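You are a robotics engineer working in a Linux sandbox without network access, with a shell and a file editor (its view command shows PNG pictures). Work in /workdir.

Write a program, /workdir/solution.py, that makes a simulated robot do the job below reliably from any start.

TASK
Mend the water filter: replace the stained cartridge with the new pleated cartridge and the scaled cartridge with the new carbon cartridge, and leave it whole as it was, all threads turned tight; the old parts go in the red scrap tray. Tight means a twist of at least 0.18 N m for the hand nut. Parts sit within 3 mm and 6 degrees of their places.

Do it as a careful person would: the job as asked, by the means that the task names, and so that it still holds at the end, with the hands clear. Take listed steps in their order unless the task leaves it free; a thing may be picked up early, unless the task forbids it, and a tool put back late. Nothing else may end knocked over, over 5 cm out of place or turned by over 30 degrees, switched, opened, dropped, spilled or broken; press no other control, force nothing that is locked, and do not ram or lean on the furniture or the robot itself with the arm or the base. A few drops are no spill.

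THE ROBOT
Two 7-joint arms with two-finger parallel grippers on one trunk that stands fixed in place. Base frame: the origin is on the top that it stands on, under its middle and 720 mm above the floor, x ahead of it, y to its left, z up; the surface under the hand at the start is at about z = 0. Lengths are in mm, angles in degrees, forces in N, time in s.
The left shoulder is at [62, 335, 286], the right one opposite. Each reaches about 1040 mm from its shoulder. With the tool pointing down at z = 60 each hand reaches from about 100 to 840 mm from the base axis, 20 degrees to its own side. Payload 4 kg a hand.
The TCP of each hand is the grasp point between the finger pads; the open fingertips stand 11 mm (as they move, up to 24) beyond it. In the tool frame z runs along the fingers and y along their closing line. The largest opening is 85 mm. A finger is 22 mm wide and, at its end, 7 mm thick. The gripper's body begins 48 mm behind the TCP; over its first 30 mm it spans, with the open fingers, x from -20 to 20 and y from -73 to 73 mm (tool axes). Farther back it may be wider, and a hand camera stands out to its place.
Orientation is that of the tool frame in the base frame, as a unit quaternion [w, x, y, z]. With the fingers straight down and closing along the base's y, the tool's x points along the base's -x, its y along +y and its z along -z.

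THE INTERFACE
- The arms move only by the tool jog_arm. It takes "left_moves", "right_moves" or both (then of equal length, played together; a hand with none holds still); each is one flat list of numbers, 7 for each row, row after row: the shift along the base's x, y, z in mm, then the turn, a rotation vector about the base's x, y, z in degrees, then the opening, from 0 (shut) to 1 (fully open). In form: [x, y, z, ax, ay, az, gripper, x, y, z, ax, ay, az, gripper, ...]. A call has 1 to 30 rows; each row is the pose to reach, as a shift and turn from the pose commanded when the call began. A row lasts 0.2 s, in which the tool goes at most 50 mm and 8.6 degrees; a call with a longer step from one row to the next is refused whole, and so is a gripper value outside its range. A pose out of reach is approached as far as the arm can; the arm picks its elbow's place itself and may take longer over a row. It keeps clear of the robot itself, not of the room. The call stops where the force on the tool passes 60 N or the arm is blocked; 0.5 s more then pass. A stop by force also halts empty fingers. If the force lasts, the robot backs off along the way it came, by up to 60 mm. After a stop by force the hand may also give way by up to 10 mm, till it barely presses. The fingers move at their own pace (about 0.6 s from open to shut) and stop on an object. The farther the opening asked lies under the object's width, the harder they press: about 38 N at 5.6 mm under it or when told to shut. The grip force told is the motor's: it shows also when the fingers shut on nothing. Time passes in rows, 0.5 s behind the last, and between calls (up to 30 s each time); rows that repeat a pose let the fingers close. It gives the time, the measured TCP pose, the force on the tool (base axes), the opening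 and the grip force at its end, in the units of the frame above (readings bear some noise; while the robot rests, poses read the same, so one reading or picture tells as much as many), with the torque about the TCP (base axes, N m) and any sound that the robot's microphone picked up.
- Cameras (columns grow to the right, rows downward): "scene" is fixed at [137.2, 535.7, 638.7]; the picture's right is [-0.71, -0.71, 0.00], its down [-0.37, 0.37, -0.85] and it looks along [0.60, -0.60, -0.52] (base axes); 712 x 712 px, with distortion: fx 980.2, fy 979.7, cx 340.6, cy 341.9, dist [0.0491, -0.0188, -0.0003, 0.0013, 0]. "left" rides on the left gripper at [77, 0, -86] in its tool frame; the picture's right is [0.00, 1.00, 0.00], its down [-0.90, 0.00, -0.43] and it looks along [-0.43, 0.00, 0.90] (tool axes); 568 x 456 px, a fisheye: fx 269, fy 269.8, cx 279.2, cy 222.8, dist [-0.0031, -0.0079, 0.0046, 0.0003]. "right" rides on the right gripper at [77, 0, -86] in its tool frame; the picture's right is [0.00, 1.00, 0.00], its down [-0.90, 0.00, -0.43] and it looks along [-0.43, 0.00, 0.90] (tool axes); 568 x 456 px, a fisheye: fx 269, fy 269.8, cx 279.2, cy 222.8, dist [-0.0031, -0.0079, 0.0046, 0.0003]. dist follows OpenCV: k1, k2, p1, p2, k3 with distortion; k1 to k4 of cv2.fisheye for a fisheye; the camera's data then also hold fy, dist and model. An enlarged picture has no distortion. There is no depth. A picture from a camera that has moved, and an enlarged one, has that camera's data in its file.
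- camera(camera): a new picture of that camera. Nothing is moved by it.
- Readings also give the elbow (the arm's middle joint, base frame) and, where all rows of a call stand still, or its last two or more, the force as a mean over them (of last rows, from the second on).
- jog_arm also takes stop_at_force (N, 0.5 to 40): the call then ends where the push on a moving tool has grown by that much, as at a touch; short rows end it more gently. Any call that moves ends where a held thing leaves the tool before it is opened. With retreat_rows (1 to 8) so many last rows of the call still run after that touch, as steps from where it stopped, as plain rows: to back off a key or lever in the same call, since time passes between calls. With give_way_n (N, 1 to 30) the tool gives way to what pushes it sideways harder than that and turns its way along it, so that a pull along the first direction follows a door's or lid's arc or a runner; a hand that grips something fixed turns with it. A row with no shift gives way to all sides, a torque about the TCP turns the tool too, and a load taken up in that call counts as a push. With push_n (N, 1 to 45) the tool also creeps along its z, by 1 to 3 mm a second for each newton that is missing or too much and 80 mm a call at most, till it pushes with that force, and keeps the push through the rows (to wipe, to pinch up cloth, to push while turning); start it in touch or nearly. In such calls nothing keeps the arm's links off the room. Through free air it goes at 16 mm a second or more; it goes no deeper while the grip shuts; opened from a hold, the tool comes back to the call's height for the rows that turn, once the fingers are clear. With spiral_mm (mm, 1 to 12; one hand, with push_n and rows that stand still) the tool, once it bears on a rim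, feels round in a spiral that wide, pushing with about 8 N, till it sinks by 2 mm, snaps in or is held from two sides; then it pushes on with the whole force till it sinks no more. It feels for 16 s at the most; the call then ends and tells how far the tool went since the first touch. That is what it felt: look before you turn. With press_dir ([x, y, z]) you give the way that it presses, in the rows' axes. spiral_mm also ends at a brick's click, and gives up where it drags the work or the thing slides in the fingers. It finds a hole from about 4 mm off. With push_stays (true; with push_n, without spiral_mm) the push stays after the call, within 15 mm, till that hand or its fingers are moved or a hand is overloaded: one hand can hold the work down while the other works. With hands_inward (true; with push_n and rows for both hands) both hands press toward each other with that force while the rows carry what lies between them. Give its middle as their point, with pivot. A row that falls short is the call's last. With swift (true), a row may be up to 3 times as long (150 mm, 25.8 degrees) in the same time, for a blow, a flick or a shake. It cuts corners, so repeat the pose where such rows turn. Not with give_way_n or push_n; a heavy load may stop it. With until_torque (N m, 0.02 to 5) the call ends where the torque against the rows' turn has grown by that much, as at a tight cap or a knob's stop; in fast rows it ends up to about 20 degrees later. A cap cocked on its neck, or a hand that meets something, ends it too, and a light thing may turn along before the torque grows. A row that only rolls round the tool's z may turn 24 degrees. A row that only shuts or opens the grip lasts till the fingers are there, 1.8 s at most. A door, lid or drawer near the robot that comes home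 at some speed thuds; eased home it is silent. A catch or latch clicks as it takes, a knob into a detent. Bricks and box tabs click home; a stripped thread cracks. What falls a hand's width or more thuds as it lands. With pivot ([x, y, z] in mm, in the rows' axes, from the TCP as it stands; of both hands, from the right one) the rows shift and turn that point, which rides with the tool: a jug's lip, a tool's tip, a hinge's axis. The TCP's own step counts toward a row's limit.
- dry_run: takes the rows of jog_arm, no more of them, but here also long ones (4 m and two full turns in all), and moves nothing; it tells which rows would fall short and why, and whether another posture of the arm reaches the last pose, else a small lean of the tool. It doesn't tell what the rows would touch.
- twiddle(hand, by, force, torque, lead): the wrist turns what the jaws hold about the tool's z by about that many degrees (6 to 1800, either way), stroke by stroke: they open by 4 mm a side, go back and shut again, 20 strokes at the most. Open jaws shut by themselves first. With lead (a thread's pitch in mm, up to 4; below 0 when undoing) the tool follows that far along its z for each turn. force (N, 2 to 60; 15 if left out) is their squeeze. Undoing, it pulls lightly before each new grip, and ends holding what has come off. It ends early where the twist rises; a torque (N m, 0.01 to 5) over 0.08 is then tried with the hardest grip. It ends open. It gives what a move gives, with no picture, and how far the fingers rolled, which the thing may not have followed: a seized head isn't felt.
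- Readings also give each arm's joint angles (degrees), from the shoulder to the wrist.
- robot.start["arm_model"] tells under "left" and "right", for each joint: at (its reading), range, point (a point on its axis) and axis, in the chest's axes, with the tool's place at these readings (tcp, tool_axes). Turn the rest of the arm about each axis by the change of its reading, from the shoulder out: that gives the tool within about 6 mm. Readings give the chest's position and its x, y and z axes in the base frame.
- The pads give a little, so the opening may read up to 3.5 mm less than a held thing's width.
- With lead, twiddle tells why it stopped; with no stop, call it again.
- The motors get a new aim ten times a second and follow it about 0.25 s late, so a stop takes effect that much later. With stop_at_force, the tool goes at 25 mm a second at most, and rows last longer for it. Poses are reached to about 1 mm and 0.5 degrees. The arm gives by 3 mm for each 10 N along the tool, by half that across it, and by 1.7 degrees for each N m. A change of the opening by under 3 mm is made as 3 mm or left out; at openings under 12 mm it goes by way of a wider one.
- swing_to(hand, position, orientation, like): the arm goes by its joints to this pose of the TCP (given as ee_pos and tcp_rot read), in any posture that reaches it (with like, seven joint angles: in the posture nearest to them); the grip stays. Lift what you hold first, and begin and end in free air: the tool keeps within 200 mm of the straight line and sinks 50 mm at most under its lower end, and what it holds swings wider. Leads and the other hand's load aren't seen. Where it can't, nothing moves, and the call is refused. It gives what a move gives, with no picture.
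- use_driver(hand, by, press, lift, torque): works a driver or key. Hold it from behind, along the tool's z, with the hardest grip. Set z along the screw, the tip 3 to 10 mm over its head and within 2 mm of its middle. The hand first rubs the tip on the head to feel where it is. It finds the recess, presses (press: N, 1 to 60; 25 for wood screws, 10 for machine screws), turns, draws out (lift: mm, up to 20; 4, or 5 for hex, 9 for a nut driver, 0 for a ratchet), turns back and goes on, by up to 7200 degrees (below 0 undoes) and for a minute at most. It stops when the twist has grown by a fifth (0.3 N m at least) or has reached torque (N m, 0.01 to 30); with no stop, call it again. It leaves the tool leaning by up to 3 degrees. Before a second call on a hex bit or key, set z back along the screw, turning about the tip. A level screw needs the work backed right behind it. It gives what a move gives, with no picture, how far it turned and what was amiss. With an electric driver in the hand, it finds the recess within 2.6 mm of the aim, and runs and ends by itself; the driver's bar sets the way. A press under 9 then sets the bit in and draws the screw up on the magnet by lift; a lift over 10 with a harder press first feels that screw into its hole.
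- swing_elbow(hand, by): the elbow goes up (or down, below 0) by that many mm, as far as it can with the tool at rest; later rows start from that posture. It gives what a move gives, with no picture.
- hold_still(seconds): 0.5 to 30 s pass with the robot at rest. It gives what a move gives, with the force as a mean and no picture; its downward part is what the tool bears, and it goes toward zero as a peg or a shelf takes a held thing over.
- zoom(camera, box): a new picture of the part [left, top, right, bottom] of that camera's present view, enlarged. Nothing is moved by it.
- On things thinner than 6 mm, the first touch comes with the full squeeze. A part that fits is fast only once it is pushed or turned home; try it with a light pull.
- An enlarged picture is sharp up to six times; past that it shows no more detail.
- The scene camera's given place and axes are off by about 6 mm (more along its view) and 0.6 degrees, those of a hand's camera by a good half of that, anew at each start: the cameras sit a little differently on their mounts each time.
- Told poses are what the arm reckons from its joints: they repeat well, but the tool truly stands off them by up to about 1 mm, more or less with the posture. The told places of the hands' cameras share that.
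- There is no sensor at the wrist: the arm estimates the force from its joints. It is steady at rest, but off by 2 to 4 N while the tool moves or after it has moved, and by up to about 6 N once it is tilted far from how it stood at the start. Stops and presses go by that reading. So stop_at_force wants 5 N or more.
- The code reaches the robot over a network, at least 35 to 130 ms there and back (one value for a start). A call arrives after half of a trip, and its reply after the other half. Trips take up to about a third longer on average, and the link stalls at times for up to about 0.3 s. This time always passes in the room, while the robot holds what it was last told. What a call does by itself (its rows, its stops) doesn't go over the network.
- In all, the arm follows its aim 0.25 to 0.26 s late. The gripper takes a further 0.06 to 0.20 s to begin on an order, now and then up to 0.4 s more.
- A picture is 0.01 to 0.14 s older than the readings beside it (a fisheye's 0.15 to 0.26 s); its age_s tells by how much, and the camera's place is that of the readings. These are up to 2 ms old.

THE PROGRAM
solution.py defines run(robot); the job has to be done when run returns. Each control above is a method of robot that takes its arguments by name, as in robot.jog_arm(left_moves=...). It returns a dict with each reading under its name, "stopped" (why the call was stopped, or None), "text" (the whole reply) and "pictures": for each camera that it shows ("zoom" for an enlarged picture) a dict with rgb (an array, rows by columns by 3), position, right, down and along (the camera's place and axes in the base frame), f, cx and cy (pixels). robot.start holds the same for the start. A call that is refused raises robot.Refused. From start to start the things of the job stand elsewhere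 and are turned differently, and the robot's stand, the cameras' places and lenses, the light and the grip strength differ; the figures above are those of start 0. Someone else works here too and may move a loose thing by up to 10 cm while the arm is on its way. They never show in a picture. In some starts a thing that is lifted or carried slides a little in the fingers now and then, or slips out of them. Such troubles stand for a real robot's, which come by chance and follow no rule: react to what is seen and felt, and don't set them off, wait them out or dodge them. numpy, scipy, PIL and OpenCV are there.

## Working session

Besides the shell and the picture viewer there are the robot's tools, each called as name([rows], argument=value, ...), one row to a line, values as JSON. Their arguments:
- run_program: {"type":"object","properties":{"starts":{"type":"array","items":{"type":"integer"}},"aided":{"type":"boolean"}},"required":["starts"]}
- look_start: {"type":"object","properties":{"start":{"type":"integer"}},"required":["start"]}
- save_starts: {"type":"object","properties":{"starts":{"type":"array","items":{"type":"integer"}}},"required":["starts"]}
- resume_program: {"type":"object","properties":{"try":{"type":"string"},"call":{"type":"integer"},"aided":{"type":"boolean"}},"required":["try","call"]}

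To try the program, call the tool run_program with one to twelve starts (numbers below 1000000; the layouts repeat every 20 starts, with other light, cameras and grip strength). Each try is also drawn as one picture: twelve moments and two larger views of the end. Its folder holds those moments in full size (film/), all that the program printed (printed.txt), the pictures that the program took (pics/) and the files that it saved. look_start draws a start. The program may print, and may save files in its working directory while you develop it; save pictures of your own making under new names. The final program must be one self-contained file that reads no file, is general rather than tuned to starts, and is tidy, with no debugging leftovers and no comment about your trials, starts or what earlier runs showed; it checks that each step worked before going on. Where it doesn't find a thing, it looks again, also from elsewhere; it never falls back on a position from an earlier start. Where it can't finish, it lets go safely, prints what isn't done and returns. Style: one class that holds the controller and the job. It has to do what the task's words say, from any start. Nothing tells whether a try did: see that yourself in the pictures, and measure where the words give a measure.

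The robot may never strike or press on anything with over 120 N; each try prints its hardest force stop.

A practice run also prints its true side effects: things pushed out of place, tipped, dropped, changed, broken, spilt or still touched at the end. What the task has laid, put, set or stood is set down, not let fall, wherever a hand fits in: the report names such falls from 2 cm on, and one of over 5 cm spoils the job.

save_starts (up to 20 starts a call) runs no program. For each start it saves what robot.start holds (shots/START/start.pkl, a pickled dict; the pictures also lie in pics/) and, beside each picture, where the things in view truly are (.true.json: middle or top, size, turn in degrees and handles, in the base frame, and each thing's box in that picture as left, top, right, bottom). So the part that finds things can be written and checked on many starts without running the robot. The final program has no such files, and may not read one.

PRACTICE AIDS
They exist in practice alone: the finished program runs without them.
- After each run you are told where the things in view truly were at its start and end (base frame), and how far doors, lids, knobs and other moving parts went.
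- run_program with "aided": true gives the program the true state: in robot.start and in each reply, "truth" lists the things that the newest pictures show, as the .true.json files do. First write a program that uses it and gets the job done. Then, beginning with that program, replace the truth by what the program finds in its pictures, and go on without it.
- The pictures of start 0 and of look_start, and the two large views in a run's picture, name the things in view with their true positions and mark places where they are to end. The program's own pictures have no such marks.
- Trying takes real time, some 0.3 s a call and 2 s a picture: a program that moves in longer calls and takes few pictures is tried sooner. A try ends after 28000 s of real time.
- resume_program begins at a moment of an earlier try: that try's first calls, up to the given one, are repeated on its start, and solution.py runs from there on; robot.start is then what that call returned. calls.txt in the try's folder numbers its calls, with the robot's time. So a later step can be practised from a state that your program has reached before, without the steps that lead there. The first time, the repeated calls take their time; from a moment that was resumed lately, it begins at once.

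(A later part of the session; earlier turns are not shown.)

```bash
cd /workdir && ls && wc -l dev/main.py dev/wrap.py && cat dev/main.py
```

```text
dev
pics
runs
shots
solution.py
start0
tmp
  751 dev/main.py
   55 dev/wrap.py
  806 total
"""Mends the water filter with the left arm, guided by the camera on that hand.

Lengths are in mm, angles in degrees. The hand is placed by its grip point, which lies
on the axis of the part between the pads, by its heading (the side the camera is on)
and by its tilt (how far the fingers point that way instead of straight down).
"""
from types import SimpleNamespace as Record

import cv2
import numpy as np
from scipy.optimize import least_squares
from scipy.spatial.transform import Rotation

# The filter and the things round it; heights are over the table.
BOARD_TOP = 8.0
FOOT_RIM = (55.2, 27.0)                      # radius, height
ROD_TIP = 172.0
TIP_RINGS = ((4.0, 170.8), (2.8, ROD_TIP))   # the two edges of the tip's chamfer
THREAD_START = 157.0                         # where the loose nut rests on the rod
PITCH = 1.25
TRAY_HALF, TRAY_FLOOR, TRAY_RIM = np.array([65.0, 50.0]), 12.0, 38.0
TIGHT = 0.30                                 # N m, with a margin over what is asked

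# Colours as log(red / green), log(blue / green), log(brightness), less the board's.
BLUE, GREEN, RED = (-0.28, 0.30, 0.15), (-0.34, -0.82, 0.1), (1.14, -0.1, -0.15)
WHITE, BLACK = (0.14, -0.15, 0.65), (0.2, -0.25, -0.5)
OLIVE, SLATE = (0.03, -0.42, 0.3), (0.08, 0.02, 0.3)

# name: radius, height, seat on the filter, grip height, hand's tilt, colour of the top
PARTS = {
    "hand nut": (17.7, 19.5, 150.0, 16.5, 0, BLACK),
    "sealing collar": (20.0, 15.0, 135.0, 20.0, 0, BLUE),
    "filter bowl": (28.0, 109.0, 30.0, 87.0, 40, None),
    "scaled cartridge": (21.0, 47.0, 85.0, 35.0, 40, OLIVE),
    "stained cartridge": (21.0, 47.0, 38.0, 35.0, 40, SLATE),
    "new pleated cartridge": (21.0, 47.0, 38.0, 35.0, 40, BLUE),
    "new carbon cartridge": (21.0, 47.0, 85.0, 35.0, 40, GREEN),
}

# The arm and the hand.
SHOULDER = np.array([60.0, 330.0, 285.7])
COLUMNS = np.array([[0.0, 0.0], [60.0, -330.0]])      # the trunk and the other arm
UPPER_ARM, FOREARM, HAND = 420.8, 314.3, 317.5
GRIP_POINT = 8.0                             # beyond the TCP
FULL_OPENING = 85.0
PLAY = 16.0                                  # opening over a part's width
CARRY = ROD_TIP + 16                         # underside of a carried part
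SWING = 290.0                                # grip point during swings
TOUCH = 8.0                                  # N
TRIES = 5
SURVEY = (((295, 200, 370), 3), ((320, -30, 380), 15), ((560, 70, 380), 18))   # point, tilt


def unit(angle):
    return np.array([np.cos(np.radians(angle)), np.sin(np.radians(angle))])


def wrap(angle):
    return (angle + 180) % 360 - 180


def frame(head, tilt):
    """Axes of the tool for a heading and a tilt."""
    (ch, sh), (ct, st) = unit(head), unit(tilt)
    return np.array([[ch * ct, sh, ch * st], [sh * ct, -ch, sh * st], [st, 0, -ct]])


def bearing(point):
    """Direction from the shoulder to a point."""
    return np.degrees(np.arctan2(point[1] - SHOULDER[1], point[0] - SHOULDER[0]))


def circles(centre, radii, height, angles):
    """Points on level circles, by angle and radius."""
    x = centre[0] + np.outer(np.cos(angles), radii)
    y = centre[1] + np.outer(np.sin(angles), radii)
    return np.dstack([x, y, np.full_like(x, height)])


def band(step, inner, outer):
    """Kernel that averages over a ring, and the direction of each of its cells."""
    axis = step * np.arange(-int(outer / step), int(outer / step) + 1)
    x, y = np.meshgrid(axis, axis)
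    inside = (np.hypot(x, y) >= inner) & (np.hypot(x, y) <= outer)
    return (inside / inside.sum()).astype(np.float32), np.arctan2(y, x).astype(np.float32)


class FilterJob:
    """LookupError stands for a mishap that calls for another look and another try,
    RuntimeError for one that ends the job."""

    def __init__(self, robot):
        self.robot = robot
        self.now = dict(robot.start)
        self.opening = FULL_OPENING
        self.held = None
        self.camera = robot.start["pictures"]["left"]
        self.mount = self.camera_on_hand(self.camera)
        self.lens = np.zeros(6)              # the camera's shift and turn on its mount
        self.board_colour = self.outline = self.room = None
        self.rod = self.tray = None
        self.parts = {
            name: Record(name=name, radius=radius, height=height, seat=seat, grip=grip, tilt=tilt,
                         colour=colour, place="board" if name.startswith("new") else "rod",
                         xy=None, base=BOARD_TOP if name.startswith("new") else seat)
            for name, (radius, height, seat, grip, tilt, colour) in PARTS.items()}

    # ------------------------------------------------------------------ moving

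    def call(self, control, **arguments):
        reply = getattr(self.robot, control)(**arguments)
        self.now.update(reply)
        return reply

    def pose(self):
        """Grip point and axes of the tool."""
        w, x, y, z = self.now["left_tcp_rot"]
        axes = Rotation.from_quat([x, y, z, w]).as_matrix()
        return self.now["left_ee_pos"] + GRIP_POINT * axes[:, 2], axes

    def stance(self):
        """Grip point, heading (within half a turn of the arm's bearing) and tilt."""
        point, axes = self.pose()
        head = np.degrees(np.arctan2(axes[0, 1], -axes[1, 1]))
        tilt = np.degrees(np.arctan2(axes[:2, 2] @ unit(head), -axes[2, 2]))
        return point, bearing(point) + wrap(head - bearing(point)), tilt

    def follow(self, path, **options):
        """Goes through (point, axes) pairs, one a row. Tells whether it was stopped."""
        for first in range(0, len(path), 22):
            start, start_axes = self.pose()
            rows = []
            for point, axes in path[first:first + 22] + [path[:first + 22][-1]]:
                shift = point - start - GRIP_POINT * (axes[:, 2] - start_axes[:, 2])
                turn = Rotation.from_matrix(axes @ start_axes.T).as_rotvec(degrees=True)
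                rows += [*shift, *turn, self.opening / FULL_OPENING]
            reply = self.call("jog_arm", left_moves=[float(v) for v in rows], **options)
            if self.held and self.now["left_opening"] < 2 * self.held.radius - 6:
                raise LookupError(f"the {self.held.name} has left the fingers")
            if "out of reach" in reply["text"]:
                raise LookupError("the arm fell short")
            if reply["stopped"]:
                return True
        return False

    def move(self, goal, head=None, tilt=None, step=30.0, **options):
        """Goes straight to a pose, at most step mm a row."""
        start, head0, tilt0 = self.stance()
        way = np.asarray(goal, float) - start
        pan = 0 if head is None else head - head0
        lean = 0 if tilt is None else tilt - tilt0
        count = int(max(np.linalg.norm(way) / step, np.hypot(pan, lean) / 7)) + 1
        path = [(start + share * way, frame(head0 + share * pan, tilt0 + share * lean))
                for share in np.arange(1, count + 1) / count]
        stopped = self.follow(path, **options)
        if stopped and not options:
            raise LookupError(self.now["stopped"])
        return stopped

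    def settle(self, goal, head, tilt):
        """Goes to a pose and takes out what is left of the error."""
        for _ in range(4):
            self.move(goal, head, tilt)
            if np.linalg.norm((self.pose()[0] - goal) * [1, 1, 0.5]) < 0.3:
                return

    def rise(self, height, step=30.0):
        point = self.pose()[0]
        if point[2] < height:
            self.move([*point[:2], height], step=step)

    def lower(self, xy, height, step=10.0):
        """Goes down feeling for a touch; a touch counts when it is felt twice at one height."""
        touched = np.inf
        while self.move([*xy, height], step=step, stop_at_force=TOUCH):
            level = self.pose()[0][2]
            if level > touched - 2 or level < height + 6:
                return True
            touched = level
            self.rise(level + 3)
        return False

    def set_fingers(self, opening):
        self.opening = min(opening, FULL_OPENING)
        self.call("jog_arm", left_moves=[0.0] * 6 + [self.opening / FULL_OPENING])

    def swing_joints(self, hand, point, axes, angles):
        x, y, z, w = Rotation.from_matrix(axes).as_quat().tolist()
        self.call("swing_to", hand=hand, position=(point - GRIP_POINT * axes[:, 2]).tolist(),
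                  orientation=[w, x, y, z], like=[float(angle) for angle in angles])

    def swing(self, point, head, tilt, branch):
        """Goes to a high pose by the joints, which also puts the elbow back up."""
        self.rise(SWING)
        self.swing_joints("left", point, frame(head, tilt), self.joints(point, head, tilt, branch)[0])

    # ---------------------------------------------------------------- planning

    @staticmethod
    def joints(point, head, tilt, branch):
        """Joint angles with the elbow up and the wrist bent to one side, and their strain."""
        axes = frame(head, tilt)
        wrist = point - HAND * axes[:, 2]
        reach = wrist - SHOULDER
        span = np.linalg.norm(reach)
        if not 280 < span < 728:
            return np.zeros(7), np.inf
        bend = np.arccos((span ** 2 - UPPER_ARM ** 2 - FOREARM ** 2) / (2 * UPPER_ARM * FOREARM))
        lean = np.arccos(reach[2] / span) - np.arcsin(FOREARM * np.sin(bend) / span)
        rest = frame(bearing(wrist), 180 - np.degrees(lean + bend)).T @ axes
        angles = np.degrees([-np.radians(bearing(wrist)), lean, 0, bend,
                             np.arctan2(-branch * rest[1, 2], -branch * rest[0, 2]),
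                             branch * np.arccos(np.clip(rest[2, 2], -1, 1)),
                             np.arctan2(-branch * rest[2, 1], branch * rest[2, 0])])
        apart = np.linalg.norm(COLUMNS - wrist[:2], axis=1).min()
        if np.any(np.abs(angles[4:]) > [160, 110, 160]) or apart < 150:
            return angles, np.inf
        strain = (np.sum((angles[4:] / [130, 110, 130]) ** 4) + (15 / (abs(angles[5]) + 1)) ** 2
                  + ((span - 520) / 210) ** 6 + (160 / apart) ** 6)
        return angles, strain

    def obstacles(self, spared):
        """Upright cylinders (x, y, radius, top) for all that stands about, less one part."""
        found = [(*self.rod, 80, 32)]
        if spared.place != "rod":
            found.append((*self.rod, 29, ROD_TIP))
        found += [(*part.xy, part.radius, part.base + part.height) for part in self.parts.values()
                  if part is not spared and part.place in ("board", "tray")]
        for share in np.linspace(-1, 1, 17):
            for corner in ((share, 1), (share, -1), (1, share), (-1, share)):
                found.append((*self.in_tray(corner * (TRAY_HALF - 2)), 2, TRAY_RIM))
        return np.array(found)

    def surroundings(self):
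        """Cylinders that rise in steps round the board, where the leaflet or a wall may be."""
        found = []
        for a, b in zip(self.outline, np.roll(self.outline, 1, axis=0)):
            out = (a + b) / 2 - self.outline.mean(axis=0)
            found += [(*(point + away * out / np.linalg.norm(out)), 30, top)
                      for point in np.linspace(a, b, int(np.linalg.norm(b - a) / 30))
                      for away, top in ((50, 110), (110, 215), (190, 500))]
        return np.array(found)

    def in_tray(self, offset):
        return self.tray.xy + offset[0] * unit(self.tray.angle) + offset[1] * unit(self.tray.angle + 90)

    @staticmethod
    def clearance(point, head, tilt, opening, obstacles):
        """Least distance from the hand, taken as a set of balls, to the obstacles."""
        gap = opening / 2
        balls = [(x, side * (gap + 4), z, 5) for x in (-7, 7) for side in (-1, 1) for z in (9, -5, -20)]
        balls += [(0, side * (gap + out), z, size) for side in (-1, 1)
                  for out, z, size in ((12, -35, 14), (17, -55, 18))]
        balls += [(0, side * 40, -80, 25) for side in (-1, 1)]
        balls += [(0, 0, z, 47) for z in range(-115, -330, -40)]
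        balls += [(80, 0, -103, 22), (55, 0, -173, 38), (-50, 0, -133, 32)]
        balls = np.array(balls)
        centres = point + balls[:, :3] @ frame(head, tilt).T
        aside = np.linalg.norm(centres[:, None, :2] - obstacles[:, :2], axis=2) - obstacles[:, 2]
        above = centres[:, 2:] - obstacles[:, 3]
        return np.min(np.hypot(np.maximum(aside, 0), np.maximum(above, 0)) - balls[:, 3:])

    def look_point(self, part, xy, top, head):
        """Grip point at which the camera is over a top, with the fingers clear of it."""
        return np.array([*(xy - (0 if part.tilt else 70) * unit(head)), top + 40])

    def holds(self, part, xy, base, obstacles, extra=0.0):
        """The ways in which the hand can hold a part at a place, each with its cost."""
        found = []
        top = ROD_TIP if xy is self.rod else base + part.height
        opening = 2 * part.radius + PLAY
        obstacles = np.vstack([obstacles, self.surroundings()])
        for head in bearing(xy) + np.arange(-150, 151, 15):
            point, look = np.array([*xy, base + part.grip]), self.look_point(part, xy, top, head)
            room = min(self.clearance(p, head, part.tilt, opening, obstacles) for p in (point, look))
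            for branch in (1, -1) if room > 2 else ():
                angles = self.joints(point, head, part.tilt, branch)[0]
                strain = max(self.joints(p, head, part.tilt, branch)[1] for p in (
                    point, np.array([*xy, CARRY + part.grip]), np.array([*look[:2], SWING])))
                if np.isfinite(strain):
                    found.append(Record(xy=xy, base=base, head=head, branch=branch, angles=angles,
                                        cost=extra + strain + (7 / room) ** 2))
        return found

    def parking(self, part):
        """Free places on the board, best first, each with its cost."""
        x, y = self.room.x[::5, ::5].ravel(), self.room.y[::5, ::5].ravel()
        spots, free = np.c_[x, y], self.room.free[::5, ::5].ravel()
        cost = np.linalg.norm(spots - self.rod, axis=1) / 300
        for ox, oy, radius, top in self.obstacles(Record(place=None)):
            gap = np.hypot(x - ox, y - oy) - radius
            free = np.minimum(free, gap)
            cost = np.maximum(cost, 3 * (1 - gap / (60 + 0.6 * top)))
        cost += (45 / np.maximum(free, 1)) ** 3
        cost += np.maximum(0, np.linalg.norm(spots - SHOULDER[:2], axis=1) - 580 - 3 * part.tilt) / 40
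        return [(spots[i], cost[i]) for i in np.argsort(cost)[:12] if free[i] > part.radius + 10]

    def tray_spots(self, part):
        """Places in the tray for a cartridge, the roomiest first, each with its cost."""
        others = [p.xy for p in self.parts.values() if p.place == "tray" and p is not part]
        found = []
        for offset in [(x, y) for x in (-28, 28) for y in (-8, 0, 8)]:
< truncated lines 314-459 >
...e(plan, radius, colour)) / 2
        score[np.hypot(plan.x - guess[0], plan.y - guess[1]) > reach] = -1
        best = np.unravel_index(np.argmax(score), score.shape)
        found = self.trace(picture, (plan.x[best], plan.y[best]), rings, lobes)
        found.score = score[best]
        return found if found.score > 0.25 and found.support > 0.35 else None

    def sight(self, guess, reach, rings, colour=None, lobes=0):
        """Takes an enlarged picture round a guess and measures the circles there."""
        radius, height = rings[0]
        picture = self.shoot(circles(guess, [reach + 1.2 * radius], height, np.arange(8) * np.pi / 4))
        return self.measure(picture, guess, reach, rings, colour, lobes)

    def sight_part(self, part, reach):
        return self.sight(part.xy, reach, [(part.radius - 0.7 * (part.colour is BLACK),
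                                            part.base + part.height - 0.7)],
                          part.colour, 8 * (part.colour is BLACK))

    def sight_rod(self, reach=12):
        """Measures where the rod stands: first by the rim of the foot, then by its own tip."""
        around = np.arange(8) * np.pi / 4
        picture = self.shoot([circles(self.rod, [FOOT_RIM[0] + reach], FOOT_RIM[1], around),
                              circles(self.rod, [4 + reach], ROD_TIP, around)])
        rim = self.measure(picture, self.rod, reach, [FOOT_RIM])
        tip = rim and self.measure(picture, rim.xy, 3.5, TIP_RINGS)
        if not tip:
            raise LookupError("the rod is not where it was")
        self.rod = tip.xy
        return picture, rim, tip

    def on_board(self, x, y):
        corners = self.outline
        sides = [(x - a[0]) * (b[1] - a[1]) - (y - a[1]) * (b[0] - a[0]) > 0
                 for a, b in zip(corners, np.roll(corners, 1, axis=0))]
        return np.all(sides, axis=0) | ~np.any(sides, axis=0)

    def search(self, pictures, radius, height, colour, spared=None):
        """The best match for a round top anywhere on or near the board."""
        best = Record(score=0.3, xy=None)
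        middle, half = self.outline.mean(axis=0), np.ptp(self.outline, axis=0).max() / 2 + 120
        for picture in pictures:
            plan = self.flatten(picture, middle, height, half, 2.0)
            score = (self.ring_score(plan, [radius]) + self.disc_score(plan, radius, colour)) / 2
            score -= 0.3 * ~self.on_board(plan.x, plan.y)
            for part in self.parts.values():
                if part is not spared and part.place in ("board", "tray") and part.xy is not None:
                    score[np.hypot(plan.x - part.xy[0], plan.y - part.xy[1]) < 30] = 0
            cell = np.unravel_index(np.argmax(score), score.shape)
            if score[cell] > best.score:
                best = Record(score=score[cell], xy=np.array([plan.x[cell], plan.y[cell]]))
        return best.xy

    def find_tray(self, picture):
        """The tray's middle and long axis from its red outline, or None."""
        middle, half = self.outline.mean(axis=0), np.ptp(self.outline, axis=0).max() / 2 + 120
        plan = self.flatten(picture, middle, TRAY_RIM, half, 1.5)
        red = (plan.tones[..., 0] - self.board_colour[0] > 0.55) & plan.shown
        red &= plan.tones[..., 0] - plan.tones[..., 1] - self.board_colour[0] + self.board_colour[1] > 0.55
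        count, labels, stats, _ = cv2.connectedComponentsWithStats(red.astype(np.uint8))
        if count < 2:
            return None
        blob = labels == 1 + np.argmax(stats[1:, cv2.CC_STAT_AREA])
        centre, size, angle = cv2.minAreaRect(np.c_[plan.x[blob], plan.y[blob]].astype(np.float32))
        if size[0] < size[1]:
            size, angle = size[::-1], angle + 90
        excess = np.array(size) / 2 - TRAY_HALF
        if np.any(excess < -4) or np.any(excess > 12):
            return None
        axes = np.array([unit(angle), unit(angle + 90)])
        away = axes @ (centre - np.array(picture["position"][:2]))
        shift = np.sign(away) * excess * (np.abs(away) > TRAY_HALF)      # the near wall shows too
        return Record(xy=centre + shift @ axes, angle=angle, distance=np.linalg.norm(away))

    def map_board(self, pictures):
        """Learns the board's colour, its outline and where it is bare."""
        plans = [self.flatten(picture, (520, 0), BOARD_TOP, 520, 3.0) for picture in pictures]
        tones = np.vstack([plan.tones[plan.shown] for plan in plans])
        blueness = tones[:, 1] - tones[:, 0] - 0.5 * tones[:, 2]
        self.board_colour = np.median(tones[blueness > np.percentile(blueness, 80)], axis=0)
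        bare = np.any([(np.linalg.norm((plan.tones - self.board_colour) / [1, 1, 5], axis=2) < 0.13)
                       & plan.shown for plan in plans], axis=0)
        bare = cv2.morphologyEx(bare.astype(np.uint8), cv2.MORPH_CLOSE, np.ones((3, 3)))
        bare = cv2.morphologyEx(bare, cv2.MORPH_OPEN, np.ones((7, 7)))
        _, labels, stats, _ = cv2.connectedComponentsWithStats(bare)
        bare = labels == 1 + np.argmax(stats[1:, cv2.CC_STAT_AREA])
        x, y = plans[0].x, plans[0].y
        self.outline = cv2.boxPoints(cv2.minAreaRect(np.c_[x[bare], y[bare]].astype(np.float32)))
        self.room = Record(x=x, y=y, free=3.0 * cv2.distanceTransform(bare.astype(np.uint8), cv2.DIST_L2, 5))

    def survey(self):
        """Pictures of the table from several high places."""
        pictures = []
        for point, tilt in SURVEY:
            if pictures:
                self.move(point, bearing(point), tilt)
            else:
                self.swing(point, bearing(point), tilt, 1)
            pictures.append(self.shoot())
        return pictures

    def calibrate(self):
        """Works out how the camera sits on the hand from views of the rod from all round."""
        sightings = []
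        for turn, back, height in ((0, 70, 260), (-100, 70, 215), (100, 70, 215), (0, 70, 215), (0, 0, 215)):
            head = bearing(self.rod) + turn
            self.move([*(self.rod - back * unit(head)), height], head, 0)
            picture, rim, tip = self.sight_rod()
            for found, level, doubt in ((tip, ROD_TIP, 0.2), (rim, FOOT_RIM[1], 0.4 if back else 2.0)):
                scale = (picture["position"][2] - level) / picture["f"] / doubt
                sightings.append((picture, level, self.project(picture, [*found.xy, level])[0], scale))

        def misfit(values):
            seen = [(self.project(picture, [*values[6:], level], values[:6])[0] - pixel) * scale
                    for picture, level, pixel, scale in sightings]
            return np.concatenate([*seen, values[:3] / 3, values[3:6] / 0.4])

        fit = least_squares(misfit, [*self.lens, *self.rod], loss="soft_l1")
        self.lens, self.rod = fit.x[:6], fit.x[6:]

    # ----------------------------------------------------------------- the job

    def take_stock(self):
        """Puts the idle arm out of the way and finds the board and all that is on it."""
        self.swing_joints("right", [557, -197, 892], frame(15, 80), [15, 0, 0, 40, 0, 60, 0])
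        pictures = self.survey()
        self.map_board(pictures)
        self.rod = self.search(pictures, *FOOT_RIM, WHITE)
        trays = [tray for tray in map(self.find_tray, pictures) if tray]
        self.tray = min(trays, key=lambda tray: tray.distance, default=None)
        for part in self.parts.values():
            if part.place == "board":
                part.xy = self.search(pictures, part.radius, part.base + part.height, part.colour, part)
        if self.rod is None or self.tray is None:
            raise RuntimeError("the filter or the tray was not found")

    def refind(self, part):
        """Looks for a loose part from high over the place where it was."""
        self.rise(SWING)
        found = self.sight_part(part, 125)
        if not found:
            raise LookupError(f"the {part.name} is not to be seen")
        part.xy = found.xy

    def pick(self, part, goal):
        on_rod = part.place == "rod"
        if on_rod:
            part.xy = self.rod
        top = ROD_TIP if on_rod else part.base + part.height
        hold, _ = self.plan(part, self.holds(part, part.xy, part.base, self.obstacles(part)), goal)
        look = self.look_point(part, part.xy, top, hold.head)
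        self.set_fingers(2 * part.radius + PLAY)
        self.swing([*look[:2], SWING], hold.head, part.tilt, hold.branch)
        if self.lower(look[:2], look[2]):
            raise LookupError("the hand met something")
        if on_rod:
            self.sight_rod()
            part.xy = self.rod
        else:
            found = self.sight_part(part, 15)
            if not found:
                self.refind(part)
                raise LookupError(f"the {part.name} has been moved")
            part.xy = found.xy
        level = part.base + part.grip
        self.settle([*part.xy, top + 25], hold.head, part.tilt)
        if self.lower(part.xy, level):
            raise LookupError("the fingers met something")
        self.settle([*part.xy, level], hold.head, part.tilt)
        if part.name == "hand nut" and on_rod:
            self.unscrew(part, hold.head)
        self.set_fingers(0)
        if abs(self.now["left_opening"] - 2 * part.radius) > 3:
            self.set_fingers(2 * part.radius + PLAY)
            raise LookupError(f"the fingers did not close on the {part.name}")
        self.held, part.place = part, "hand"
        self.in_hand(part)
        self.rise(CARRY + part.grip, step=12 if on_rod else 25)
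        self.in_hand(part)

    def in_hand(self, part):
        point = self.pose()[0]
        part.xy, part.base = point[:2], point[2] - part.grip
        return self.sight_part(part, 8)

    def put(self, part, goal):
        point, head, _ = self.stance()
        branch = np.sign(self.now["left_joint angles"][5])
        start = Record(xy=point[:2], head=head, branch=branch, cost=0,
                       angles=self.joints(point, head, part.tilt, branch)[0])
        _, hold = self.plan(part, [start], goal)
        level = hold.base + part.grip
        if goal == "rod":
            self.thread_on(part, hold.head)
        else:
            self.move([*hold.xy, CARRY + part.grip], hold.head, part.tilt, step=25)
            self.shoot()
            self.lower(hold.xy, level + 8)
            self.in_hand(part)
            self.lower(hold.xy, level - 6, step=2)
        self.in_hand(part)
        part.xy, part.base = self.pose()[0][:2], hold.base
        self.held, part.place = None, goal
        if part.name == "hand nut" and goal == "rod":
            self.screw_on(part, hold.head)
        self.set_fingers(2 * part.radius + (PLAY if goal != "tray" else 10))
        top = ROD_TIP if goal == "rod" else part.base + part.height
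        self.rise(top + 40, step=15)
        self.move(self.look_point(part, part.xy, top, hold.head), hold.head, part.tilt)
        if goal == "rod":
            self.sight_rod()
        else:
            found = self.sight_part(part, 15)
            if found:
                part.xy = found.xy

    def thread_on(self, part, head):
        """Brings the held part over the rod and slides it down to its seat."""
        over = ROD_TIP + part.grip
        aside = 72 if part.tilt == 0 or part.height > 50 else 48
        self.move([*(self.rod - aside * unit(head)), over + 12], head, part.tilt, step=25)
        self.sight_rod()
        held = self.in_hand(part)
        offset = held.xy - self.pose()[0][:2] if held else np.zeros(2)
        xy = self.rod - offset
        self.settle([*xy, over + 5], head, part.tilt)
        self.in_hand(part)
        seat = THREAD_START if part.name == "hand nut" else part.seat
        if self.lower(xy, over - 8, step=1.5):
            raise RuntimeError(f"the {part.name} does not go on the rod")
        if seat + 8 < ROD_TIP - 8:
            self.lower(xy, seat + part.grip + 8)
        self.lower(xy, seat + part.grip - 6, step=2)

    def turn(self, angle, push):
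        """Turns the gripped nut slowly, anticlockwise from above, while pressing it down."""
        count = int(abs(angle) / 4) + 1
        rows = [v for i in [*range(1, count + 1), count, count] for v in (0, 0, 0, 0, 0, angle * i / count, 0)]
        self.call("jog_arm", left_moves=[float(v) for v in rows], push_n=push)

    def unscrew(self, nut, head):
        level = self.pose()[0][2]
        self.set_fingers(0)
        self.turn(50, 15)
        for _ in range(6):
            self.set_fingers(2 * nut.radius + PLAY)
            self.settle([*self.rod, level], head, 0)
            reply = self.call("twiddle", hand="left", by=-900, force=15, lead=-PITCH)
            if "come off" in reply["text"]:
                return
            level = min(level + 2.5 * PITCH, THREAD_START + nut.grip)
        raise RuntimeError("the hand nut does not come off")

    def screw_on(self, nut, head):
        level = THREAD_START + nut.grip
        for _ in range(5):
            reply = self.call("twiddle", hand="left", by=900, force=15, lead=PITCH, torque=0.15)
            level = max(level - 2.5 * PITCH, nut.seat + nut.grip)
            self.opening = 2 * nut.radius + PLAY
            self.settle([*self.rod, level], head, 0)
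            if reply["stopped"]:
                break
        for _ in range(10):
            self.set_fingers(0)
            self.turn(-15, 18)
            strained = self.call("hold_still", seconds=0.5)["left_moment"][2]
            self.set_fingers(2 * nut.radius + PLAY)
            twist = strained - self.call("hold_still", seconds=0.5)["left_moment"][2]
            print(f"twist {twist:.2f}")
            self.settle([*self.rod, nut.seat + nut.grip], self.stance()[1], 0)
            if twist > TIGHT:
                return
        raise RuntimeError("the hand nut does not get tight")

    def bring(self, name, goal):
        """Takes a part from wherever it is to the board, the tray or the rod."""
        part = self.parts[name]
        for _ in range(TRIES):
            try:
                if self.held is not part:
                    self.pick(part, goal)
                return self.put(part, goal)
            except LookupError as mishap:
                print(f"{name}: {mishap}")
                self.recover(part)
        raise RuntimeError(f"the {name} could not be brought to the {goal}")

    def recover(self, part):
        if self.held:
            raise RuntimeError("lost")

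    def run(self):
        steps = [("hand nut", "board"), ("sealing collar", "board"), ("filter bowl", "board"),
                 ("scaled cartridge", "tray"), ("stained cartridge", "tray"),
                 ("new pleated cartridge", "rod"), ("new carbon cartridge", "rod"),
                 ("filter bowl", "rod"), ("sealing collar", "rod"), ("hand nut", "rod")]
        self.take_stock()
        self.calibrate()
        for name, goal in steps:
            self.bring(name, goal)
        self.rise(SWING)


def run(robot):
    FilterJob(robot).run()
```

```bash
cd /workdir && cat dev/wrap.py dev/build.sh dev/offline.py; ls runs | tail -30; ls runs/016_start5
```

```text
# ---- development wrapper
import pickle, time, traceback
np.set_printoptions(precision=2, suppress=True, linewidth=200)
class Dev(FilterJob):
    def __init__(s, robot):
        s.n = 0; s.log = []; s.T = {}; s.t0 = time.time(); s.out = open('log.txt', 'w')
        super().__init__(robot); s.note(robot.start)
    def say(s, *a):
        print(s.n, *a, file=s.out, flush=True)
    def note(s, r):
        for t in r.get('truth', []) or []:
            if 'centre' in t: s.T[t['name']] = dict(t, n=s.n)
    def tr(s, name):
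        t = s.T.get(name)
        return '' if not t else 'T%s z%s tilt%s yaw%s%s' % (t['centre'][:2], t['foot_top_z'], t['tilt'], t['yaw'], '' if t['n'] == s.n else ' (old)')
    def call(s, control, **a):
        s.n += 1
        try: r = super().call(control, **a)
        except s.robot.Refused as e:
            s.say('REFUSED', control, e); raise
        s.note(r)
        if 'leant' in r['text'] or 'press of' in r['text']: print('LEANT', s.n, control)
        if control not in ('zoom', 'camera'):
            p, h, t = s.stance(); l = s.now
            extra = ' | '.join(x[:160] for x in r['text'].split('\n') if not x.startswith(('right', 'chest', 'left_', 'left j', 'clock', 'stopped', 'truth')))
            s.say('  ', control, {k: v for k, v in a.items() if k not in ('left_moves', 'right_moves', 'hand', 'position', 'orientation', 'like')} or '', 't%.0f/%.0f' % (l['clock'], time.time() - s.t0), p.round(1), 'h%.0f t%.1f' % (h, t), 'F', l['left_ft_force'], 'Mz', l['left_moment'][2], 'op', l['left_opening'], 'J', np.round(l['left_joint angles']).astype(int), (r['stopped'] or '')[:100], extra[:300], s.tr(s.held.name) if s.held else '')
        return r
    def measure(s, picture, guess, reach, rings, colour=None, lobes=0):
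        r = super().measure(picture, guess, reach, rings, colour, lobes)
        s.log.append(dict(n=s.n, guess=np.array(guess), reach=reach, rings=rings, colour=colour, lobes=lobes, lens=s.lens.copy(), board=s.board_colour, result=r and vars(r), held=s.held and s.held.name, pose=s.pose(), T=dict(s.T)))
        s.say('MEASURE', np.round(rings[0], 1), 'guess', np.round(guess, 1), r and 'xy %s r %.2f sup %.2f sc %.2f' % (r.xy, r.radius, r.support, r.score))
        return r
    def sight_part(s, part, reach):
        r = super().sight_part(part, reach); s.say('PART', part.name, part.place, 'base %.1f' % part.base, 'hand', s.pose()[0].round(1), s.tr(part.name)); return r
    def sight_rod(s, *a, **k):
        r = super().sight_rod(*a, **k); s.say('ROD', s.rod, s.tr('water filter foot')); return r
    def take_stock(s):
        super().take_stock(); s.say('RIGHT', s.now['right_ee_pos'], s.now['right_elbow'], s.now['right_joint angles'])
        s.say('STOCK board', s.board_colour, s.outline.round().ravel(), 'rod', s.rod, 'tray', s.tray, [(p.xy, s.tr(p.name)) for p in s.parts.values() if p.place == 'board'])
    def calibrate(s):
        super().calibrate(); s.say('LENS', s.lens, s.rod); print('lens', s.lens, s.rod)
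        if STOP == 'calibrate': raise RuntimeError('stop')
    def bring(s, name, goal):
        s.say('=====', name, goal); super().bring(name, goal)
        if STOP == (name, goal): raise RuntimeError('stop')
def run(robot):
    job = Dev(robot)
    try: job.run()
    except Exception as e:
        print('EXC', job.n, repr(e)); job.say(traceback.format_exc())
        try: job.shoot(); job.call('camera', camera='scene'); job.say(job.T)
        except Exception: pass
    pickle.dump(job.log, open('log.pkl', 'wb')); print('calls', job.n, 'clock', job.now['clock'], 'real', int(time.time() - job.t0))
#!/bin/bash
cd /workdir; { cat dev/main.py dev/wrap.py; echo "STOP = ${1:-None}"; } > solution.py; python3 -c "import ast;ast.parse(open('solution.py').read())"
import sys,json,glob,pickle,time,cv2; sys.path.insert(0,'/workdir/dev')
import numpy as np, main
from main import *
np.set_printoptions(precision=2,suppress=True,linewidth=200)
def truth(s):
    T={}
    for f in glob.glob(f'/workdir/shots/{s%20}/pics/*.true.json'):
        for t in json.load(open(f))['things']:
            if 'centre' in t: T[t['name']]=t
    return T
def job(s):
    d=pickle.load(open(f'/workdir/shots/{s%20}/start.pkl','rb'))
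    return FilterJob(Record(start=d))
def tones(p):
    p=dict(p); r,g,b=np.moveaxis(np.log(p['rgb'].astype(np.float32)+6),2,0); p['tones']=np.dstack([r-g,b-g,(r+g+b)/3]); return p
def load(f):
    p=json.load(open(f[:-4]+'.json')); p['rgb']=cv2.imread(f)[...,::-1].copy(); return tones(p)
def mock(s):
    j=job(s); T=truth(s); j.rod=np.array(T['hand nut']['centre'][:2]); A=j.rod[0]>400
    j.tray=Record(xy=j.rod+([190,0] if A else [0,190]),angle=0 if A else 90)
    for n,p in j.parts.items():
        if p.place=='board': p.xy=np.array(T[n]['centre'][:2])
    ax=3.0*np.arange(-173,174); x,y=np.meshgrid(520+ax,ax); c=j.rod+([0,-50] if A else [50,0]); h=(350,180) if A else (180,350)
    j.room=Record(x=x,y=y,free=np.maximum(0,np.minimum(h[0]-abs(x-c[0]),h[1]-abs(y-c[1]))))
    j.outline=c+np.array([[1,1],[1,-1],[-1,-1],[-1,1]])*h
    return j
010_start0
011_start0
012_start0
013_start0
014_start1
014_start3
015_start0
015_start1
015_start10
015_start12
015_start17
015_start2
015_start3
015_start4
015_start5
015_start6
015_start8
015_start9
016_start0
016_start1
016_start10
016_start12
016_start17
016_start2
016_start3
016_start4
016_start5
016_start6
016_start8
016_start9
calls.txt
film
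film.png
log.pkl
log.txt
pics
printed.txt
solution.py
```

```bash
cd /workdir && sed -n 310,462p dev/main.py
```

```text
        """The cheapest pair of holds between which the part can be carried to its goal."""
        obstacles = self.obstacles(Record(place="rod") if goal == "rod" else Record(place=None))
        if part.place != "hand":
            obstacles = obstacles[np.any(obstacles[:, :2] != part.xy, axis=1) | (part.place == "rod")]
        if goal == "rod":
            ends = self.holds(part, self.rod, part.seat, obstacles)
        else:
            spots, level = ((self.tray_spots(part), TRAY_FLOOR) if goal == "tray"
                            else (self.parking(part), BOARD_TOP))
            ends = [hold for xy, cost in spots for hold in self.holds(part, xy, level, obstacles, cost)]
        pairs = [(a.cost + b.cost + np.abs(a.angles - b.angles).max() / 150, a, b)
                 for a in starts for b in ends if a.branch == b.branch]
        for _, a, b in sorted(pairs, key=lambda pair: pair[0]):
            way = [self.joints(np.array([*(a.xy + share * (b.xy - a.xy)), CARRY + part.grip]),
                               a.head + share * (b.head - a.head), part.tilt, a.branch)
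                   for share in np.linspace(0, 1, 9)]
            if max(strain for _, strain in way[2:]) < 6 and np.abs(
                    np.diff([angles for angles, _ in way], axis=0)).max() < 45:
                return a, b
        raise RuntimeError(f"no clear way to bring the {part.name} to the {goal}")

    # ------------------------------------------------------------------ seeing

    def camera_on_hand(self, picture):
        point, axes = self.pose()
        return Record(position=(picture["position"] - point) @ axes,
                      axes=np.array([picture[k] for k in ("right", "down", "along")]) @ axes)

    def project(self, picture, points, lens=None):
        """Pixels at which points of the base frame show, and the slopes of their rays."""
        lens = self.lens if lens is None else lens
        axes = np.array([picture[k] for k in ("right", "down", "along")])
        local = (np.asarray(points, float) - picture["position"]) @ axes.T - lens[:3]
        local = local @ Rotation.from_rotvec(lens[3:], degrees=True).as_matrix()
        slope = local[..., :2] / np.maximum(local[..., 2:], 1e-3)
        bent = slope
        if picture.get("model") == "fisheye":
            size = np.maximum(np.linalg.norm(slope, axis=-1, keepdims=True), 1e-9)
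            angle = np.arctan(size)
            bent = slope / size * angle * np.polyval([*picture["dist"][::-1], 1], angle ** 2)
        return bent * [picture["f"], picture.get("fy", picture["f"])] + [picture["cx"], picture["cy"]], slope

    def shoot(self, points=None):
        """A picture of the whole view or, enlarged, of the given points."""
        if points is None:
            picture = dict(self.call("camera", camera="left")["pictures"]["left"])
        else:
            point, axes = self.pose()
            right, down, along = self.mount.axes @ axes.T
            view = dict(self.camera, position=point + axes @ self.mount.position,
                        right=right, down=down, along=along)
            pixels = self.project(view, np.reshape(points, (-1, 3)))[0]
            size = np.array(self.camera["rgb"].shape[1::-1])
            half = np.clip(np.ptp(pixels, axis=0).max() / 2, 40, size[1] / 2 - 1)
            middle = np.clip((pixels.min(axis=0) + pixels.max(axis=0)) / 2, half, size - half - 1)
            box = [int(v) for v in (*(middle - half), *(middle + half))]
            picture = dict(self.call("zoom", camera="left", box=box)["pictures"]["zoom"])
        red, green, blue = np.moveaxis(np.log(picture["rgb"].astype(np.float32) + 6), 2, 0)
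        picture["tones"] = np.dstack([red - green, blue - green, (red + green + blue) / 3])
        return picture

    def sample(self, picture, points, blur=0.0):
        """Colours at a grid of points, and which of the points the picture shows."""
        pixels, slope = self.project(picture, points)
        tones = cv2.GaussianBlur(picture["tones"], (0, 0), blur) if blur > 0.4 else picture["tones"]
        shown = np.all((pixels > 1) & (pixels < np.array(tones.shape[1::-1]) - 2), axis=-1)
        if picture.get("model") == "fisheye":
            shown &= (np.linalg.norm(slope, axis=-1) < 1.5) & (slope[..., 1] < 0.12)
        pixels = np.clip(pixels, -5, 5000).astype(np.float32)
        return cv2.remap(tones, pixels, None, cv2.INTER_LINEAR, borderMode=cv2.BORDER_REPLICATE), shown

    def flatten(self, picture, centre, height, half, step):
        """What the picture shows on a level plane, as a map."""
        axis = step * np.arange(-int(half / step), int(half / step) + 1)
        x, y = np.meshgrid(centre[0] + axis, centre[1] + axis)
        shrink = step * picture["f"] / max(picture["position"][2] - height, 20)
        tones, shown = self.sample(picture, np.dstack([x, y, np.full_like(x, height)]), 0.5 * shrink)
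        return Record(x=x, y=y, step=step, tones=tones, shown=shown)

    def likeness(self, tones, colour):
        """How much each cell looks like a colour, from 0 to 1."""
        colour = np.array(colour)
        spread = 0.09 + 0.22 * np.hypot(*colour[:2])
        apart = (tones - self.board_colour - colour) / [spread, spread, 0.7]
        return np.exp(-0.5 * np.sum(apart ** 2, axis=-1)).astype(np.float32)

    @staticmethod
    def ring_score(plan, radii):
        """For each cell, the share of the circles round it that runs along an edge."""
        smooth = cv2.GaussianBlur(plan.tones, (0, 0), 1.0)
        dy, dx = np.gradient(smooth, axis=(0, 1))
        xx, yy, xy = (np.sum(a * b, axis=2) * plan.shown for a, b in ((dx, dx), (dy, dy), (dx, dy)))
        energy = xx + yy + 4 * np.median((xx + yy)[plan.shown]) + 1e-9
        score = 0
        for radius in radii:
            kernel, angle = band(plan.step, radius - plan.step, radius + plan.step)
            score += cv2.filter2D(((xx - yy) / energy).astype(np.float32), -1, kernel * np.cos(2 * angle))
            score += cv2.filter2D((2 * xy / energy).astype(np.float32), -1, kernel * np.sin(2 * angle))
        return score / len(radii)

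    def disc_score(self, plan, radius, colour):
        """For each cell, how well a disc of a colour round it stands out."""
        alike = self.likeness(plan.tones, colour) * plan.shown
        inside = cv2.filter2D(alike, -1, band(plan.step, 0.55 * radius, 0.9 * radius)[0])
        return inside - cv2.filter2D(alike, -1, band(plan.step, 1.1 * radius, 1.45 * radius)[0])

    def trace(self, picture, centre, rings, lobes=0):
        """Fits concentric level circles (radius, height) to the edges near them."""
        angles = np.linspace(0, 2 * np.pi, 120, endpoint=False)
        shape = [np.ones_like(angles)] + [f(lobes * angles) for f in (np.cos, np.sin) if lobes]
        design = np.hstack([np.tile(np.c_[np.cos(angles), np.sin(angles)], (len(rings), 1)),
                            np.kron(np.eye(len(rings)), np.transpose(shape))])
        width = 0.35 + 0.06 * rings[0][0] + 0.2 * lobes
        offsets = np.linspace(-width, width, 41)
        centre = np.array(centre, float)
        for _ in range(2):
            edges = []
            for radius, height in rings:
                tones, shown = self.sample(picture, circles(centre, radius + offsets, height, angles), 1.0)
                change = np.linalg.norm(np.gradient(cv2.blur(tones, (3, 3)), axis=1), axis=2)
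                best = np.argmax(change * np.exp(-0.7 * (offsets / width) ** 2), axis=1)
                edges.append(np.where(shown.all(axis=1), offsets[best], 10 * width))
            edges, fit = np.concatenate(edges), np.zeros(design.shape[1])
            for scale in width * np.array([1.5, 1.0, 0.7, 0.5, 0.35, 0.25, 0.25]):
                weight = np.maximum(0, 1 - ((edges - design @ fit) / scale) ** 2)
                fit = np.linalg.lstsq(design * weight[:, None], edges * weight, rcond=None)[0]
            centre += fit[:2]
        return Record(xy=centre, radius=rings[0][0] + fit[2], support=np.mean(weight > 0.3))

    def measure(self, picture, guess, reach, rings, colour=None, lobes=0):
        """Finds concentric circles within reach of a guess; None where they do not show."""
        radius, height = rings[0]
        step = max(radius / (12 if lobes else 36), 0.7 * (picture["position"][2] - height) / picture["f"])
        plan = self.flatten(picture, guess, height, reach + 1.5 * radius, step)
        if not plan.shown.any():
            return None
        score = self.ring_score(plan, [ring[0] for ring in rings])
        if colour:
            score = (score + self.disc_score(plan, radius, colour)) / 2
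        score[np.hypot(plan.x - guess[0], plan.y - guess[1]) > reach] = -1
        best = np.unravel_index(np.argmax(score), score.shape)
        found = self.trace(picture, (plan.x[best], plan.y[best]), rings, lobes)
        found.score = score[best]
        return found if found.score > 0.25 and found.support > 0.35 else None

    def sight(self, guess, reach, rings, colour=None, lobes=0):
        """Takes an enlarged picture round a guess and measures the circles there."""
        radius, height = rings[0]
        picture = self.shoot(circles(guess, [reach + 1.2 * radius], height, np.arange(8) * np.pi / 4))
        return self.measure(picture, guess, reach, rings, colour, lobes)

    def sight_part(self, part, reach):
        return self.sight(part.xy, reach, [(part.radius - 0.7 * (part.colour is BLACK),
```

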